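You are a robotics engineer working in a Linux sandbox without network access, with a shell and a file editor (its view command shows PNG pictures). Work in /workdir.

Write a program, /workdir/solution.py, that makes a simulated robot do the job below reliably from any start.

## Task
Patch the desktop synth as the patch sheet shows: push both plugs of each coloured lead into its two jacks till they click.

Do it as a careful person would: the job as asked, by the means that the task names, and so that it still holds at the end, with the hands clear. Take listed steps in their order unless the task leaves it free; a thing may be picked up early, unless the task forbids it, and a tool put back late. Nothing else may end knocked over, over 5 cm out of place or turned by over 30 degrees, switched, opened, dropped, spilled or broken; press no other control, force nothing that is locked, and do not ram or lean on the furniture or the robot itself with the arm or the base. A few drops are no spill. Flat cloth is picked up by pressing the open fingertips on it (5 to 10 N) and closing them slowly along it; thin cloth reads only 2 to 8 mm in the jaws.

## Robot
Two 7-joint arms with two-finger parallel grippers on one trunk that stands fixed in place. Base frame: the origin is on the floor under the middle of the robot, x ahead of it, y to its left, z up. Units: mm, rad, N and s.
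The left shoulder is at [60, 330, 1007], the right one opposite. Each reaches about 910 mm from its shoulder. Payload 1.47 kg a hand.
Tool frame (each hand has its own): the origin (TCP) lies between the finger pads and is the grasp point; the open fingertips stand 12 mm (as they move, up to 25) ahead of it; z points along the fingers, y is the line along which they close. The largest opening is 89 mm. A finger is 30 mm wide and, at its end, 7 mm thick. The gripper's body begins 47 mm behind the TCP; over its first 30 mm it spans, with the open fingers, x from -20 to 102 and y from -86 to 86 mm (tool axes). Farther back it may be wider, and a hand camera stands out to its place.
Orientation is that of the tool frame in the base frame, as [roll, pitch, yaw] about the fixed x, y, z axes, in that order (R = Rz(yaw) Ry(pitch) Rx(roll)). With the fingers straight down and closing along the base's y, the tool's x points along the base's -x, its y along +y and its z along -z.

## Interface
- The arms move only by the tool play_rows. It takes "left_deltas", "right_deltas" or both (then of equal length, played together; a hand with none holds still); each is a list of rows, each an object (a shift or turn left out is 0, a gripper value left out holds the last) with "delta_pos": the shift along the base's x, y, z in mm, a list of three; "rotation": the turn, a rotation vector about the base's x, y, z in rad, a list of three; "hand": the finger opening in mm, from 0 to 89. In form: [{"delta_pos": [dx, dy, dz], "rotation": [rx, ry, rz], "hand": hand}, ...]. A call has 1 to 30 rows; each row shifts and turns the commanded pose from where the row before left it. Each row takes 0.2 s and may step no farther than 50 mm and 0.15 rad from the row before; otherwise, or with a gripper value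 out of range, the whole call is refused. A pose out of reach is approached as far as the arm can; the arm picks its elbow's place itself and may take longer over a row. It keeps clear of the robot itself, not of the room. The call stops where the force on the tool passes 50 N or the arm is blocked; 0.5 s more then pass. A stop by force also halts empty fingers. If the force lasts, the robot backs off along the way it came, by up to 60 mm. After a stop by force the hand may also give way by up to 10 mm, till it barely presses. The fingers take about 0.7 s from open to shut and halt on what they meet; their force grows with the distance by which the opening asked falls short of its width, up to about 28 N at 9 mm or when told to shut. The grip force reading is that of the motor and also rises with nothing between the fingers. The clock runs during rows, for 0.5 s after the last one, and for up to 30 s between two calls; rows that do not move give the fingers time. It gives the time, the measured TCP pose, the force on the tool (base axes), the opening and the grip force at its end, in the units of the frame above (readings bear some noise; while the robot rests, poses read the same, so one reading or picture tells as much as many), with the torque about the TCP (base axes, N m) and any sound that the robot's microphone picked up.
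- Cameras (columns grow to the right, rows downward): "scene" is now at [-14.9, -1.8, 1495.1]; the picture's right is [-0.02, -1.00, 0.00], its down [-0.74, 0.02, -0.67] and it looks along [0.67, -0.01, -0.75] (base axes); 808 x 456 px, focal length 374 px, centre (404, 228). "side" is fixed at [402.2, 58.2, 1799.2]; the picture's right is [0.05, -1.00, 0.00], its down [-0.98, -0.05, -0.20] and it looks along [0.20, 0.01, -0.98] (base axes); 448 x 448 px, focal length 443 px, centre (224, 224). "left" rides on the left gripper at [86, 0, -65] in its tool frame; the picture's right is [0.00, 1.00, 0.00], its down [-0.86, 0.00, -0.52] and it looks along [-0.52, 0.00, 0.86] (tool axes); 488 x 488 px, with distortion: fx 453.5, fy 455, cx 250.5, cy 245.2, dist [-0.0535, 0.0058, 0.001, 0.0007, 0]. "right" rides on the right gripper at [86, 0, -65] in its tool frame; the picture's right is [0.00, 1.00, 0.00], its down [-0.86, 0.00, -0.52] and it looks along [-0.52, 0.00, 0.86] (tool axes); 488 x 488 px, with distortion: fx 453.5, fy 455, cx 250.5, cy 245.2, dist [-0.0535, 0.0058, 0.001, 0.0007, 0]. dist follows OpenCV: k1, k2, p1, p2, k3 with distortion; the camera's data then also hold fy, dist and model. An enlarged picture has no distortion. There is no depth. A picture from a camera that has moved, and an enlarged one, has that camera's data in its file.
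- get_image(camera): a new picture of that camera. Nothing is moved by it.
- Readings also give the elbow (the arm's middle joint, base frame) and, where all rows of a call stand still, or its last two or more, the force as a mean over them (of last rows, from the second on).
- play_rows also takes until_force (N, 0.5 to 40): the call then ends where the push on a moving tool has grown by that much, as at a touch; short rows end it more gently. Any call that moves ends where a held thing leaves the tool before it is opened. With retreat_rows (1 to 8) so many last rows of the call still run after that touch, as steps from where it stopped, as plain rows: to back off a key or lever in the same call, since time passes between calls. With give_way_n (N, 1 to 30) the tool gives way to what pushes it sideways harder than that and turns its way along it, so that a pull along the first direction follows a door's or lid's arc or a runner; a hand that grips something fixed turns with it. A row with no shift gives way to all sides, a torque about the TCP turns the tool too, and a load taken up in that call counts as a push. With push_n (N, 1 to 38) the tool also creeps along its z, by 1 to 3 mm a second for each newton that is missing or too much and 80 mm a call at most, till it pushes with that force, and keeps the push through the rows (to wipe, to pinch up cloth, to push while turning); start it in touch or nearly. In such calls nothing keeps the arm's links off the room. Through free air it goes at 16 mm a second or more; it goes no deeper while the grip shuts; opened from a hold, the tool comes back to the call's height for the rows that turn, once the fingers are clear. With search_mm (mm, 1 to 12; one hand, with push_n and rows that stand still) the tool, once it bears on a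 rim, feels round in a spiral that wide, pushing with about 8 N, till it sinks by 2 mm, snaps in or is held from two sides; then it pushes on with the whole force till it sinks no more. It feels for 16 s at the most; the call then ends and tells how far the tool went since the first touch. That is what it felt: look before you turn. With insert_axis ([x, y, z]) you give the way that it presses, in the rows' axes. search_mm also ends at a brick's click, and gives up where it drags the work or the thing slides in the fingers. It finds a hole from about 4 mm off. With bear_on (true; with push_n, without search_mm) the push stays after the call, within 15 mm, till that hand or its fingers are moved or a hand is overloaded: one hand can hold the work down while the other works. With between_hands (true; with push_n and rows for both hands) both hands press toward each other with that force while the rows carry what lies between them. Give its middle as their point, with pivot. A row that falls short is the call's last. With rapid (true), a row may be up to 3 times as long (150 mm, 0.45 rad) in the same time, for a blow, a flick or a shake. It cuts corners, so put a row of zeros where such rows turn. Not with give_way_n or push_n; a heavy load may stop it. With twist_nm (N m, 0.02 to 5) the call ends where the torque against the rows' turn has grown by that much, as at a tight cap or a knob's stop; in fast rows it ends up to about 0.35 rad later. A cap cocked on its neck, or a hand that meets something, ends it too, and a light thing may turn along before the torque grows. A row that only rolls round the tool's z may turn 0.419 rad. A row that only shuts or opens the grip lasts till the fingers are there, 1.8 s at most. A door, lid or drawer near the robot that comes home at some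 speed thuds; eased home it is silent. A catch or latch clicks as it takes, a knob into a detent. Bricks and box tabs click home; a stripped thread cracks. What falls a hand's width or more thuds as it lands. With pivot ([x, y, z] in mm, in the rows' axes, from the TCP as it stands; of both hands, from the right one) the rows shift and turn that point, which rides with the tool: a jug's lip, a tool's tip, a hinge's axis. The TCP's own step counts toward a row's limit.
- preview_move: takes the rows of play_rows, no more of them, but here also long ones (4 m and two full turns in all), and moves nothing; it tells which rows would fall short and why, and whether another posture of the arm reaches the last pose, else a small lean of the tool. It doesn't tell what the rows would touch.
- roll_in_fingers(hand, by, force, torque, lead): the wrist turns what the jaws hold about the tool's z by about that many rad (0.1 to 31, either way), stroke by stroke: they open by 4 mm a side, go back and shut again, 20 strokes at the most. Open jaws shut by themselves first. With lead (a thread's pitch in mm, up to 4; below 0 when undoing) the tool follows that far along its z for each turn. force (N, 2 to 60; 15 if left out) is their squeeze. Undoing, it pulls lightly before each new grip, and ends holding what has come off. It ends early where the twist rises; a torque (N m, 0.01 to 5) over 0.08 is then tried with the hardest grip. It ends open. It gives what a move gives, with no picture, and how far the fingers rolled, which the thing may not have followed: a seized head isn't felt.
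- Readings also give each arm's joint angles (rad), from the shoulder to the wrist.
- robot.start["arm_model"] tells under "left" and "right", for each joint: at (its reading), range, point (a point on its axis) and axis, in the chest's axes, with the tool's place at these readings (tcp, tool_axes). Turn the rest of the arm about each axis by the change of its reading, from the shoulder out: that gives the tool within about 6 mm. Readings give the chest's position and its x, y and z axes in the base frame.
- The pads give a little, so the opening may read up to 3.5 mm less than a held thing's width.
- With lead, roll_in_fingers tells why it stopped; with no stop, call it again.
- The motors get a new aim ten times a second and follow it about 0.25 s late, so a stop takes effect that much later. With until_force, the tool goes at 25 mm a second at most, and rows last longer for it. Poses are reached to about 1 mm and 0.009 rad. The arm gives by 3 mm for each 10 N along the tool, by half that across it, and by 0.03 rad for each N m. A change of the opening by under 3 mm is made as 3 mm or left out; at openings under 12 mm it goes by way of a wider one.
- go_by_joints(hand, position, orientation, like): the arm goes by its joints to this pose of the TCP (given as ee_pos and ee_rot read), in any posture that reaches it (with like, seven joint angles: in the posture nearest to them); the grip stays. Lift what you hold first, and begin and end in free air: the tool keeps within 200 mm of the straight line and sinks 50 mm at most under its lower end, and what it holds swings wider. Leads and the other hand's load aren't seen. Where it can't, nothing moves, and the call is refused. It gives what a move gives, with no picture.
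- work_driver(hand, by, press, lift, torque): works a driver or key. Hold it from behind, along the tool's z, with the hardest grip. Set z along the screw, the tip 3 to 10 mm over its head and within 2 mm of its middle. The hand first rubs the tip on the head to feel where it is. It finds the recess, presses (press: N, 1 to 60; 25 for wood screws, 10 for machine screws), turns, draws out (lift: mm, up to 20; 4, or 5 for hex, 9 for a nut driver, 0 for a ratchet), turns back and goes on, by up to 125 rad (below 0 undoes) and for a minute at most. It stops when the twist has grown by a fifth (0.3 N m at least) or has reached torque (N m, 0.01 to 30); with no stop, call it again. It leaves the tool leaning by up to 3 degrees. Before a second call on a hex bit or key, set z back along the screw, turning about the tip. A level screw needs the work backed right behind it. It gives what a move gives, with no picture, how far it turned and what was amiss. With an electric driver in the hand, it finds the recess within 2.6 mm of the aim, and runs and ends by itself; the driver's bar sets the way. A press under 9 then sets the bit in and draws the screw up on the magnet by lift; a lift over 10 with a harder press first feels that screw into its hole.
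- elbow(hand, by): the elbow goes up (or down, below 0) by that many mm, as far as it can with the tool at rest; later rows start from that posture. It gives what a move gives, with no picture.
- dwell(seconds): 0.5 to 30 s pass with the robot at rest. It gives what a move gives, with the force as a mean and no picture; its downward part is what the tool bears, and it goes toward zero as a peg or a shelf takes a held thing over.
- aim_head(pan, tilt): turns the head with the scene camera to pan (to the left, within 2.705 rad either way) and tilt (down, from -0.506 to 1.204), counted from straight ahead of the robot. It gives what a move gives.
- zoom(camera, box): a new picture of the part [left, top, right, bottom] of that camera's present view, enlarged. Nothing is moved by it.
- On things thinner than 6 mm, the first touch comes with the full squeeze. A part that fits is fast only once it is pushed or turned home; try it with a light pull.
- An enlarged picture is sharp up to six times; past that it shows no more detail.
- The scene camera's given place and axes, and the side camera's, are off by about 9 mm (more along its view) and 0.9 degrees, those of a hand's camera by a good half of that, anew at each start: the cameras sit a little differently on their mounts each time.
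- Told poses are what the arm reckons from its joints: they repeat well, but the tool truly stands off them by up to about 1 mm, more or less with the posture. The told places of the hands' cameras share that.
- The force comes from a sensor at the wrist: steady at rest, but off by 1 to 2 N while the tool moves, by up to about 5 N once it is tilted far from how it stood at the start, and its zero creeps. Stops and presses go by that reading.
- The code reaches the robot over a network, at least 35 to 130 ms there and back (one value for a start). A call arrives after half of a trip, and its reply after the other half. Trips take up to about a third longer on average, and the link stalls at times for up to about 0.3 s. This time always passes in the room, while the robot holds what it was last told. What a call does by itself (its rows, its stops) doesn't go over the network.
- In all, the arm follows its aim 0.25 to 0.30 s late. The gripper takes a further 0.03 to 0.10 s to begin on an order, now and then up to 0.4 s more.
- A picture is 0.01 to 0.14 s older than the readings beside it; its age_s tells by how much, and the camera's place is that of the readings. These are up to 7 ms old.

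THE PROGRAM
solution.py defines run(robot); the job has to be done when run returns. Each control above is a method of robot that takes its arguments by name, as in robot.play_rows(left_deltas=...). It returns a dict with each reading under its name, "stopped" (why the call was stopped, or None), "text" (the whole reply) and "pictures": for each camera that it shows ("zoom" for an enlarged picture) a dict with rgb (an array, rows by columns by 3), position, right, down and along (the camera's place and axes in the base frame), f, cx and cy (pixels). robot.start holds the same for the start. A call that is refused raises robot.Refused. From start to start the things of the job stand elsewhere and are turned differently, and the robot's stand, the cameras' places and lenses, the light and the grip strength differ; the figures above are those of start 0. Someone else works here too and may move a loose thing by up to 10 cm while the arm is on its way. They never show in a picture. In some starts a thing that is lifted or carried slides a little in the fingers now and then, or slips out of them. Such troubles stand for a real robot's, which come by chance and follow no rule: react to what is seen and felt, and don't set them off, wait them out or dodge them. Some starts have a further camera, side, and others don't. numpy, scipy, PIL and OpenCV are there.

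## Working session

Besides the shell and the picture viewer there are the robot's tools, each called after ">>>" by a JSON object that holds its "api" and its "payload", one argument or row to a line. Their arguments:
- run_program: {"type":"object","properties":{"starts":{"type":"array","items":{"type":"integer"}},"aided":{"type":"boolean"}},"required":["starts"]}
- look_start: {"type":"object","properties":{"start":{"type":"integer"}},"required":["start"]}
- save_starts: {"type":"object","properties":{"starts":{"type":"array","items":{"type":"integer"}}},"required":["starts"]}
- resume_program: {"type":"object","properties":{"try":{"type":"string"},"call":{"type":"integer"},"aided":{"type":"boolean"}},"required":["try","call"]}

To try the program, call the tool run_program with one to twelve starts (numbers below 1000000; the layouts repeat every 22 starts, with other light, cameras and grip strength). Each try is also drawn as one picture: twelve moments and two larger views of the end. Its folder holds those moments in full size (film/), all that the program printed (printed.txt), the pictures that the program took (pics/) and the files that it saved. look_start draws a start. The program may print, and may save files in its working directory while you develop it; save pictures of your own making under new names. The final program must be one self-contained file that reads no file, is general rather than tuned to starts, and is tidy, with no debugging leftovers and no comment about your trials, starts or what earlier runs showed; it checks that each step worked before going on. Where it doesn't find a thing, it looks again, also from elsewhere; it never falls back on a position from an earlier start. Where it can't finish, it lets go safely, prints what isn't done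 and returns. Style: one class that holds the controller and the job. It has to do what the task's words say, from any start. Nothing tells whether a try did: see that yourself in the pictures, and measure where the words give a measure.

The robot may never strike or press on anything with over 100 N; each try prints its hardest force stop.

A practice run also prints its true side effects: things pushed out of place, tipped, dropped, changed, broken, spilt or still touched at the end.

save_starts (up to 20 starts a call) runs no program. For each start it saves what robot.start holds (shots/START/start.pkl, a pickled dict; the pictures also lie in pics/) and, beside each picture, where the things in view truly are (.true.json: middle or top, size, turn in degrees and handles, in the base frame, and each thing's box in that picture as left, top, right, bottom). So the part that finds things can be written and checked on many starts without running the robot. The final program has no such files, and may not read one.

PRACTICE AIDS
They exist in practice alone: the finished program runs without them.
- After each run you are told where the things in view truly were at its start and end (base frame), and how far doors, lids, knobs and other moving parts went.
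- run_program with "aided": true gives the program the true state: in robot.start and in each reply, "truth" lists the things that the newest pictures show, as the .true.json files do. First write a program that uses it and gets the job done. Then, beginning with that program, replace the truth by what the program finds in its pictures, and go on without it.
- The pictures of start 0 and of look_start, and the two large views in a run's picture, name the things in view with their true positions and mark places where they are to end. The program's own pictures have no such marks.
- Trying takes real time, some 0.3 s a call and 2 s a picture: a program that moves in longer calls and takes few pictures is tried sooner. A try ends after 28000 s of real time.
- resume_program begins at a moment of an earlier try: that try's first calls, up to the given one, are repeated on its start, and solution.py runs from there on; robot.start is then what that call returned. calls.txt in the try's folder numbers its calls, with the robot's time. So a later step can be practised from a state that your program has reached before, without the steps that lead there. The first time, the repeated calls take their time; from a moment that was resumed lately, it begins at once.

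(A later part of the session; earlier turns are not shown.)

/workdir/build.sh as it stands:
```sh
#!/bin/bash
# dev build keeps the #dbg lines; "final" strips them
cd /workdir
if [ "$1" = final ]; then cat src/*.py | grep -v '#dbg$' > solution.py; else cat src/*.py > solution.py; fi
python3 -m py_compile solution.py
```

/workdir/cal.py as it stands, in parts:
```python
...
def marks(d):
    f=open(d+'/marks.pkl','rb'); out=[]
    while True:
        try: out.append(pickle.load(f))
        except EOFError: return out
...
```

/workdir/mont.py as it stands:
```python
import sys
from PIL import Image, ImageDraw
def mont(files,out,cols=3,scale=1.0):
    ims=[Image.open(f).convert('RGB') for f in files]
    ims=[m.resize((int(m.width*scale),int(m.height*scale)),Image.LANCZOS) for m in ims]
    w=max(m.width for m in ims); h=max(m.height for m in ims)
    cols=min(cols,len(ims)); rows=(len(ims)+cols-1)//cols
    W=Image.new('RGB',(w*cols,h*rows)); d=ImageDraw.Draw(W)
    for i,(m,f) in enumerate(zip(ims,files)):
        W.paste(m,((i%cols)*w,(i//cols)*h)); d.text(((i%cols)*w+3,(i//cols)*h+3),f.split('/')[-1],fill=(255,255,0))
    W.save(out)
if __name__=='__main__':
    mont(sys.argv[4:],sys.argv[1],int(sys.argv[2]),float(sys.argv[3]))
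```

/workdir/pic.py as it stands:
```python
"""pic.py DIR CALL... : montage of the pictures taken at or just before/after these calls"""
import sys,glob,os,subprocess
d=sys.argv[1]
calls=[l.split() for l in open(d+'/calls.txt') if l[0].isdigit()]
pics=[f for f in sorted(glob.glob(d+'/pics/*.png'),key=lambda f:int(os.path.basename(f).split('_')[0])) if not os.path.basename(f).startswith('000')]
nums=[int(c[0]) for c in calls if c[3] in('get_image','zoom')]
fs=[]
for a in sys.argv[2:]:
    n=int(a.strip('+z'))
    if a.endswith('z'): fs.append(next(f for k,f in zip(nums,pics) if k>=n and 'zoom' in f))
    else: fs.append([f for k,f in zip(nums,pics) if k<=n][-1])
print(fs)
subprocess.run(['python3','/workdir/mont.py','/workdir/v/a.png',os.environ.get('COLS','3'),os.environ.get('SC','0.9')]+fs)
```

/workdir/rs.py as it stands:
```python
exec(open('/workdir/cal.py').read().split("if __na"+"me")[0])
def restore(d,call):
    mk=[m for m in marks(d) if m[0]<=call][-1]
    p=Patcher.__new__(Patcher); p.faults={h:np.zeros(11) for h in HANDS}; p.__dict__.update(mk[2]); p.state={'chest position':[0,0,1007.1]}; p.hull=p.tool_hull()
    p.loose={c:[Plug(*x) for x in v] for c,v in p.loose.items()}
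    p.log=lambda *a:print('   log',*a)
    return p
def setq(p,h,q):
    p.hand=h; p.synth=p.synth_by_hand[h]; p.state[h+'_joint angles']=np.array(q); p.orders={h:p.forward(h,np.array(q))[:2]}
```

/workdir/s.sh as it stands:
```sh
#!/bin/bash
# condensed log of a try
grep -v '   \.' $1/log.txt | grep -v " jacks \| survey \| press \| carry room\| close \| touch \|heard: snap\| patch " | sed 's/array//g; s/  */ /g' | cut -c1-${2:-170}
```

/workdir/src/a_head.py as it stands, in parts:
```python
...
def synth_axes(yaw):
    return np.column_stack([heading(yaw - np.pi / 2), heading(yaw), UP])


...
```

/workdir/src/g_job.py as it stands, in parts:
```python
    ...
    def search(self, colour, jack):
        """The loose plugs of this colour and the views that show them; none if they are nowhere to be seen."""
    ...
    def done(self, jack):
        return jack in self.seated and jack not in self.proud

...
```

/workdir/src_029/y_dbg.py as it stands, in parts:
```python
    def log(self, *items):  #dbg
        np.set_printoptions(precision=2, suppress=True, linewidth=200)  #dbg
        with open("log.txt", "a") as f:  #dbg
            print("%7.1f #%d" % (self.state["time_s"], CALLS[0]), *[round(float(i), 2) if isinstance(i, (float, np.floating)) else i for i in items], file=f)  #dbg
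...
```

```bash
cd /workdir; for d in 029_start83 026_start39 031_start39; do echo == $d; ./s.sh runs/$d 200 | awk '/==== +blue 3/{f=1} f{print; n++} n>34{exit}' | grep -v "found\|sight\|follow\|gauge\|peck\|hover\|detour"; done
```

```text
== 029_start83
 1609.4 #1066 ==== blue 3
 1637.3 #1083 confirmed blue 0.98 [-272.96 39.2 -51.37] [-0.92 0.39 -0. ] 1
 1637.3 #1083 confirmed blue 0.96 [-232.89 21.88 -51.9 ] [-0.92 0.39 -0. ] 2
 1637.3 #1083 plan left shift 0.0 [-272.96 39.2 -51.37] [-0. 0. 1.] [-15.79 -0. 17.24] 115.0 24.0 False
 1650.0 #1091 grip 14.0 [-16.6 -0. 17.35] -114.88 16.0
 1650.0 #1091 lay at [ -34.59 -111.34 -51. ] [-0.43 0.9 0. ]
 1663.4 #1097 ==== blue 3
 1685.4 #1112 confirmed blue 0.99 [-44.75 -97.39 -49.4 ] [ 0.14 0.99 -0. ] 1
 1685.4 #1112 plan right direct 0.41 [-44.75 -97.39 -49.4 ] [0. 0. 1.] [-14.36 -0. 33.33] 57.0 24.0 False
 1697.0 #1120 grip 14.0 [-13.51 -0. 34.56] -57.05 12.5
 1697.0 #1120 staging 2.0 70 [ 0.41 0.11 -0.91] [-0.56 -0.75 -0.35]
 1757.1 #1159 standing grasp 52.76 29.5
 1761.4 #1162 top grip 7.2
 1770.5 #1172 leave stopped [ 0.4 -1.45 -7.23] [ 0.7 1.2 -1.3] True
 1774.5 #1175 leave stopped [ 1.07 0.57 -10.81] [ 1.2 1.1 -0.1] True
 1780.7 #1178 ==== blue 14
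== 026_start39
 1358.1 #883 ==== blue 3
 1385.8 #900 confirmed blue 0.98 [-273.38 39.18 -52.65] [-0.92 0.39 0. ] 1
 1385.8 #900 confirmed blue 0.94 [-232.94 21.77 -52.91] [-0.92 0.4 0. ] 2
 1385.8 #900 plan left shift 0.17 [-273.38 39.18 -52.65] [ 0. -0. 1.] [-16.3 0. 18.32] 115.0 24.0 False
 1398.6 #908 grip 13.9 [-15.99 0. 17.93] -115.1 15.5
 1398.6 #908 lay at [ -34.59 -111.34 -51. ] [-0.43 0.91 0. ]
 1412.2 #914 ==== blue 3
 1435.7 #929 confirmed blue 0.98 [-48.69 -93.71 -47.04] [-0.48 0.87 0.13] 1
 1435.7 #929 confirmed blue 0.97 [ 18.6 -141.59 -50.57] [-0.21 0.97 -0.14] 2
 1435.7 #929 plan right direct 3.43 [ 18.6 -141.59 -50.57] [-0.03 0.14 0.99] [-14.36 -0. 33.33] 57.0 24.0 True
 1448.2 #936 grip 13.9 [-15.41 0. 31.55] -55.46 18.5
 1448.2 #936 staging 1.98 70 [ 0.41 0.11 -0.91] [-0.56 -0.75 -0.35]
 1509.7 #976 ==== blue 14
== 031_start39
 2018.3 #1315 ==== blue 3
 2050.4 #1334 confirmed blue 0.98 [-273.46 40.81 -52.11] [-0.92 0.39 -0. ] 1
 2050.4 #1334 confirmed blue 0.93 [-233.27 23. -52.33] [-0.92 0.39 0. ] 2
 2050.4 #1334 plan left shift 0.0 [-273.46 40.81 -52.11] [-0. 0. 1.] [-15.79 0. 17.24] 115.0 24.0 False
 2063.3 #1342 grip 13.9 [-16.57 -0. 18.02] -114.88 15.0
 2063.3 #1342 lay at [ -34.59 -111.34 -51. ] [-0.43 0.9 0. ]
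 2076.9 #1348 ==== blue 3
 2112.4 #1365 confirmed blue 0.99 [-50.23 -95.37 -49.23] [-0.54 0.84 0. ] 1
 2112.4 #1365 confirmed blue 0.98 [ 17.63 -142.74 -50.05] [-0.24 0.96 -0.12] 2
 2112.4 #1365 plan right direct 3.13 [-50.23 -95.37 -49.23] [-0.1 -0.07 0.99] [-18.01 -0. 28.68] 72.0 24.0 False
 2125.1 #1373 grip 13.6 [-17.95 -0. 27.25] -77.54 19.5
 2125.1 #1373 staging 1.36 70 [ 0.42 -0.07 -0.91] [-0.82 -0.45 -0.35]
 2172.5 #1398 standing grasp 72 29.5
 2175.9 #1401 top grip 7.5
 2187.4 #1411 ==== blue 14
 2207.3 #1425 confirmed blue 0.92 [ 88.12 -49.15 -49.15] [ 0.2 -0.98 -0. ] 1
```

```bash
cd /workdir; for d in 029_start83 026_start39 031_start39; do echo == $d; ./s.sh runs/$d 200 | awk '/==== +blue 14/{f=1} f{print; n++} n>26{exit}' | grep  "confirmed\|plan\|drag\|lay\|===="; done; python3 pic.py runs/029_start83 1172 1181 1188 1191; cp v/a.png v/b.png;  python3 pic.py runs/026_start39 979 986 989;  cp v/a.png v/c.png; python3 pic.py runs/031_start39 1414 1421 1425; python3 mont.py v/d.png 1 1 v/b.png v/c.png v/a.png
```

```text
== 029_start83
 1780.7 #1178 ==== blue 14
 1841.9 #1222 confirmed blue 0.77 [123.59 -48.47 -50.76] [-0.11 -0.99 0. ] 1
 1841.9 #1222 plan right shift 6.42 [123.59 -48.47 -50.76] [-0.89 -0.33 0.32] None None 16.0 False
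 1853.7 #1229 drag 3.2 [ -0. -60. 0.] 51.0
 1860.5 #1233 ==== blue 14
== 026_start39
 1509.7 #976 ==== blue 14
 1528.3 #989 confirmed blue 0.99 [ 83.27 -45.19 -50.42] [ 0.36 -0.93 -0. ] 1
 1528.3 #989 confirmed blue 0.64 [ 50.21 -62.16 -2.96] [-0.22 0.06 0.97] 1
 1528.3 #989 plan right shift 6.02 [ 83.27 -45.19 -50.42] [-0.78 -0.57 0.25] None None 16.0 False
 1543.7 #998 drag 2.7 [ -0. -60. 0.] 51.0
 1551.1 #1002 ==== blue 14
 1570.1 #1015 confirmed blue 1.0 [ 84.97 -137.05 -50.48] [-0.71 -0.71 -0. ] 1
 1570.1 #1015 plan right shift 0.0 [ 84.97 -137.05 -50.48] [-0. -0. 1.] [-19. 0. 18.3] 90.0 24.0 False
 1582.8 #1023 lay at [ -7.41 -111.34 -51. ] [-0.32 -0.95 0. ]
 1599.2 #1028 ==== blue 14
== 031_start39
 2187.4 #1411 ==== blue 14
 2207.3 #1425 confirmed blue 0.92 [ 88.12 -49.15 -49.15] [ 0.2 -0.98 -0. ] 1
 2297.0 #1479 ==== blue 14
 2317.9 #1493 confirmed blue 0.89 [ 87.68 -43.27 -50.43] [ 0.23 -0.97 -0. ] 1
['runs/029_start83/pics/1202_right.png', 'runs/029_start83/pics/1202_right.png', 'runs/029_start83/pics/1254_right.png', 'runs/029_start83/pics/1257_right.png']
['runs/026_start39/pics/1016_right.png', 'runs/026_start39/pics/1050_right.png', 'runs/026_start39/pics/1053_right.png']
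['runs/031_start39/pics/1458_right.png', 'runs/031_start39/pics/1488_right.png', 'runs/031_start39/pics/1494_right.png']
```

View /workdir/v/d.png

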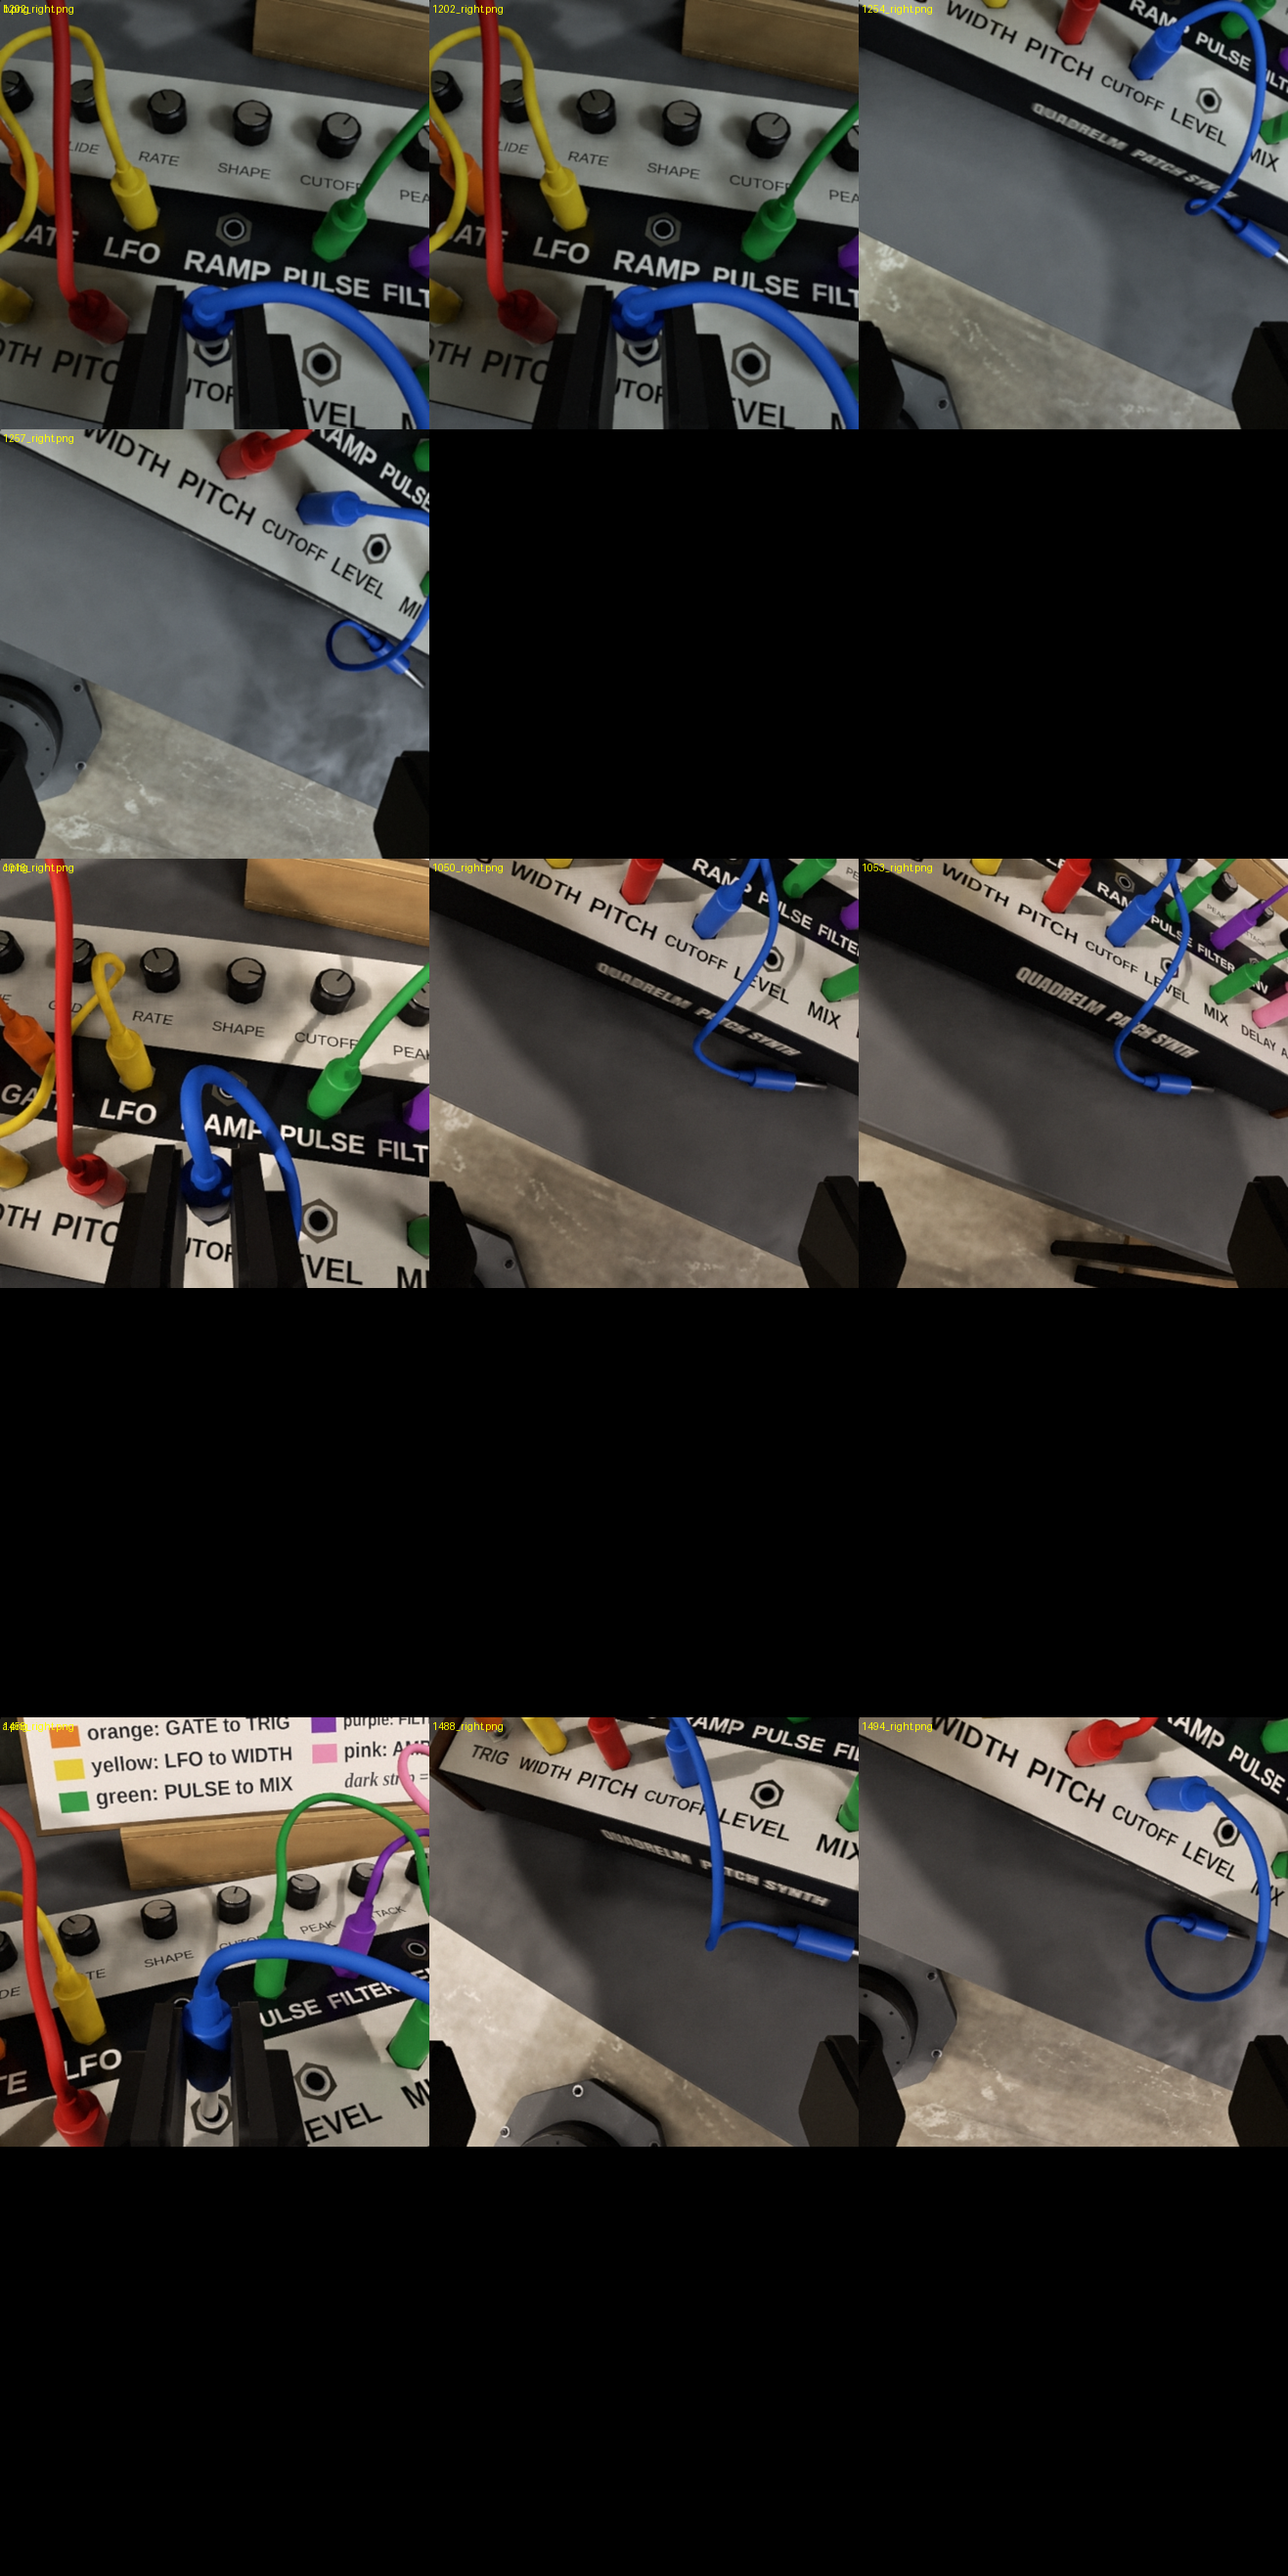

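```bash
cd /workdir; cat > t46.py <<'E'
import re,glob,numpy as np,pickle,sys
exec(open('/workdir/rs.py').read())
np.set_printoptions(precision=1,suppress=True,linewidth=200)
rows=[]
for d in sorted(glob.glob('runs/026_*')+glob.glob('runs/029_*')+glob.glob('runs/031_*')+glob.glob('runs/032_*')):
    L=open(d+'/log.txt').read().splitlines(); yaw=marks(d)[0][2]['synth'][3]; A=synth_axes(yaw)
    st=None; cur=None; done=set(); plan=None
    for l in L:
        m=re.search(r'==== +(\w+) (\d+)',l)
        if m: cur=(m[1],int(m[2])); continue
        m=re.search(r'staging ([\d.inf]+) (-?\d+) \[(.*?)\] \[(.*?)\]',l)
        if m and cur[1]<8: st=(cur[0],int(m[2]),np.array(m[3].split(),float)@A,np.array(m[4].split(),float)@A,plan)
        m=re.search(r' plan (\w+) (\w+) .* (\S+) (\S+) (\w+)$',l)
        if m: plan=(m[1][0],m[3],m[5])
        m=re.search(r'confirmed (\w+) [\d.]+ \[(.*?)\] \[(.*?)\]',l)
        if m and cur[1]>=8 and st and st[0]==cur[0] and cur not in done:
            done.add(cur); rows.append((cur[0],int(d.split('start')[1])%22,d[5:],np.array(m[2].split(),float),np.array(m[3].split(),float)@A,st))
for c in sys.argv[1:]:
    for r in sorted([r for r in rows if r[0]==c],key=lambda r:r[1]):
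        print(c,r[1],r[2],r[3].round(),r[4].round(1),'| aside',r[5][1],'z',r[5][2].round(1),'y',r[5][3].round(1),r[5][4])
E
python3 t46.py blue
```

```text
blue 0 029_start66 [ 18. -65. -37.] [-0.2 -0.7 -0.7] | aside 70 z [-0.2  0.6 -0.8] y [ 0.7 -0.5 -0.5] ('l', '79.0', 'False')
blue 1 029_start67 [ 38. -66. -37.] [-0.1 -0.7 -0.7] | aside 70 z [ 0.   0.6 -0.8] y [ 0.6 -0.6 -0.5] ('l', '72.0', 'False')
blue 2 029_start68 [ 34. -66. -37.] [-0.1 -0.7 -0.7] | aside 70 z [ 0.2  0.6 -0.8] y [ 0.4 -0.8 -0.5] ('l', '65.0', 'False')
blue 2 031_start68 [ 35. -66. -37.] [-0.2 -0.7 -0.7] | aside 70 z [ 0.2  0.6 -0.8] y [ 0.4 -0.8 -0.5] ('l', '65.0', 'False')
blue 3 029_start69 [ 47. -66. -37.] [-0.  -0.7 -0.7] | aside 70 z [ 0.   0.6 -0.8] y [ 0.5 -0.6 -0.5] ('l', '72.0', 'False')
blue 4 029_start70 [ 33. -66. -36.] [-0.1 -0.7 -0.7] | aside 70 z [-0.1  0.6 -0.8] y [ 0.7 -0.5 -0.5] ('l', '79.0', 'False')
blue 5 026_start27 [ 33. -66. -37.] [-0.1 -0.7 -0.7] | aside 70 z [ 0.   0.6 -0.8] y [ 0.5 -0.7 -0.5] ('l', '72.0', 'False')
blue 5 029_start71 [ 34. -66. -37.] [-0.1 -0.7 -0.7] | aside 70 z [ 0.   0.6 -0.8] y [ 0.5 -0.7 -0.5] ('l', '72.0', 'False')
blue 6 026_start28 [ 38. -58. -33.] [-0.1 -0.5 -0.9] | aside 70 z [ 0.2  0.6 -0.8] y [ 0.4 -0.8 -0.5] ('l', '79.0', 'False')
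blue 7 026_start29 [ 60. -67. -36.] [ 0.  -0.7 -0.7] | aside 70 z [-0.1  0.4 -0.9] y [ 0.7 -0.6 -0.4] ('r', '65.0', 'False')
blue 7 031_start7 [ 36. -66. -38.] [-0.1 -0.7 -0.7] | aside 70 z [ 0.2  0.6 -0.8] y [ 0.4 -0.8 -0.5] ('l', '79.0', 'False')
blue 8 026_start30 [  6. -66. -37.] [-0.  -0.7 -0.7] | aside 70 z [-0.1  0.4 -0.9] y [ 0.7 -0.6 -0.4] ('r', '65.0', 'False')
blue 8 031_start8 [ 64. -64. -35.] [-0.  -0.7 -0.8] | aside 70 z [-0.1  0.4 -0.9] y [ 0.7 -0.6 -0.4] ('r', '65.0', 'False')
blue 9 026_start31 [ 27. -66. -37.] [-0.2 -0.7 -0.7] | aside 70 z [-0.2  0.6 -0.8] y [ 0.7 -0.4 -0.5] ('l', '79.0', 'False')
blue 9 031_start9 [ 26. -65. -37.] [-0.2 -0.7 -0.7] | aside 70 z [-0.2  0.6 -0.8] y [ 0.7 -0.4 -0.5] ('l', '72.0', 'False')
blue 10 026_start32 [ 42. -66. -37.] [-0.1 -0.7 -0.7] | aside 70 z [ 0.2  0.6 -0.8] y [ 0.3 -0.8 -0.5] ('l', '72.0', 'False')
blue 10 031_start10 [ 38. -66. -37.] [-0.1 -0.7 -0.7] | aside 70 z [ 0.2  0.6 -0.8] y [ 0.3 -0.8 -0.5] ('l', '72.0', 'False')
blue 11 026_start33 [ 26. -66. -37.] [-0.1 -0.7 -0.7] | aside 70 z [-0.1  0.6 -0.8] y [ 0.7 -0.5 -0.5] ('l', '79.0', 'False')
blue 11 031_start11 [ 52. -57. -32.] [ 0.1 -0.5 -0.9] | aside 70 z [-0.1  0.6 -0.8] y [ 0.7 -0.5 -0.5] ('l', '79.0', 'False')
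blue 12 026_start34 [ 35. -66. -37.] [-0.1 -0.7 -0.7] | aside 70 z [-0.1  0.4 -0.9] y [ 0.7 -0.6 -0.4] ('r', '79.0', 'False')
blue 12 031_start12 [ 32. -66. -38.] [-0.1 -0.7 -0.7] | aside 70 z [-0.1  0.4 -0.9] y [ 0.7 -0.6 -0.4] ('r', '79.0', 'False')
blue 13 026_start35 [ 32. -66. -37.] [-0.  -0.7 -0.7] | aside 70 z [-0.1  0.6 -0.8] y [ 0.7 -0.5 -0.5] ('l', '79.0', 'False')
blue 13 031_start35 [ 46. -66. -38.] [ 0.1 -0.7 -0.7] | aside 70 z [-0.1  0.6 -0.8] y [ 0.7 -0.5 -0.5] ('l', '79.0', 'False')
blue 14 029_start80 [-36. -66. -37.] [ 0.1 -0.7 -0.7] | aside 70 z [-0.1  0.6 -0.8] y [ 0.7 -0.5 -0.5] ('l', '79.0', 'False')
blue 15 026_start37 [ 35. -66. -37.] [-0.1 -0.7 -0.7] | aside 70 z [-0.   0.4 -0.9] y [ 0.7 -0.7 -0.4] ('r', '65.0', 'False')
blue 15 031_start15 [ 68. -67. -37.] [-0.  -0.7 -0.7] | aside 70 z [-0.   0.4 -0.9] y [ 0.7 -0.7 -0.4] ('r', '57.0', 'False')
blue 16 029_start82 [ 34. -66. -37.] [-0.1 -0.7 -0.7] | aside 70 z [ 0.   0.6 -0.8] y [ 0.5 -0.7 -0.5] ('l', '72.0', 'False')
blue 17 026_start39 [ 83. -45. -50.] [0.9 0.4 0. ] | aside 70 z [-0.1  0.4 -0.9] y [ 0.7 -0.6 -0.4] ('r', '57.0', 'True')
blue 17 029_start83 [124. -48. -51.] [ 1.  -0.1  0. ] | aside 70 z [-0.1  0.4 -0.9] y [ 0.7 -0.6 -0.4] ('r', '57.0', 'False')
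blue 17 031_start39 [ 88. -49. -49.] [1.  0.2 0. ] | aside 70 z [ 0.1  0.4 -0.9] y [ 0.4 -0.8 -0.4] ('r', '72.0', 'False')
blue 18 029_start84 [ 35. -66. -37.] [-0.1 -0.7 -0.7] | aside 70 z [ 0.1  0.6 -0.8] y [ 0.4 -0.7 -0.5] ('l', '65.0', 'False')
blue 18 031_start84 [ 51. -60. -34.] [-0.2 -0.6 -0.8] | aside 70 z [ 0.1  0.6 -0.8] y [ 0.4 -0.7 -0.5] ('l', '65.0', 'False')
blue 19 029_start85 [ 69. -64. -38.] [ 0.4 -0.6 -0.7] | aside 70 z [ 0.   0.6 -0.8] y [ 0.5 -0.7 -0.5] ('l', '79.0', 'False')
blue 20 026_start42 [ 72. -65. -36.] [ 0.  -0.7 -0.7] | aside 70 z [-0.1  0.4 -0.9] y [ 0.7 -0.6 -0.4] ('r', '65.0', 'False')
blue 21 029_start87 [ 36. -66. -37.] [-0.1 -0.7 -0.7] | aside 70 z [ 0.1  0.6 -0.8] y [ 0.4 -0.7 -0.5] ('r', '79.0', 'False')
```

```bash
cd /workdir; ./build.sh; python3 -m pyflakes solution.py 2>&1 | head; rm -rf src_032; cp -r src src_032
```

```text
python3.13: No module named pyflakes
```

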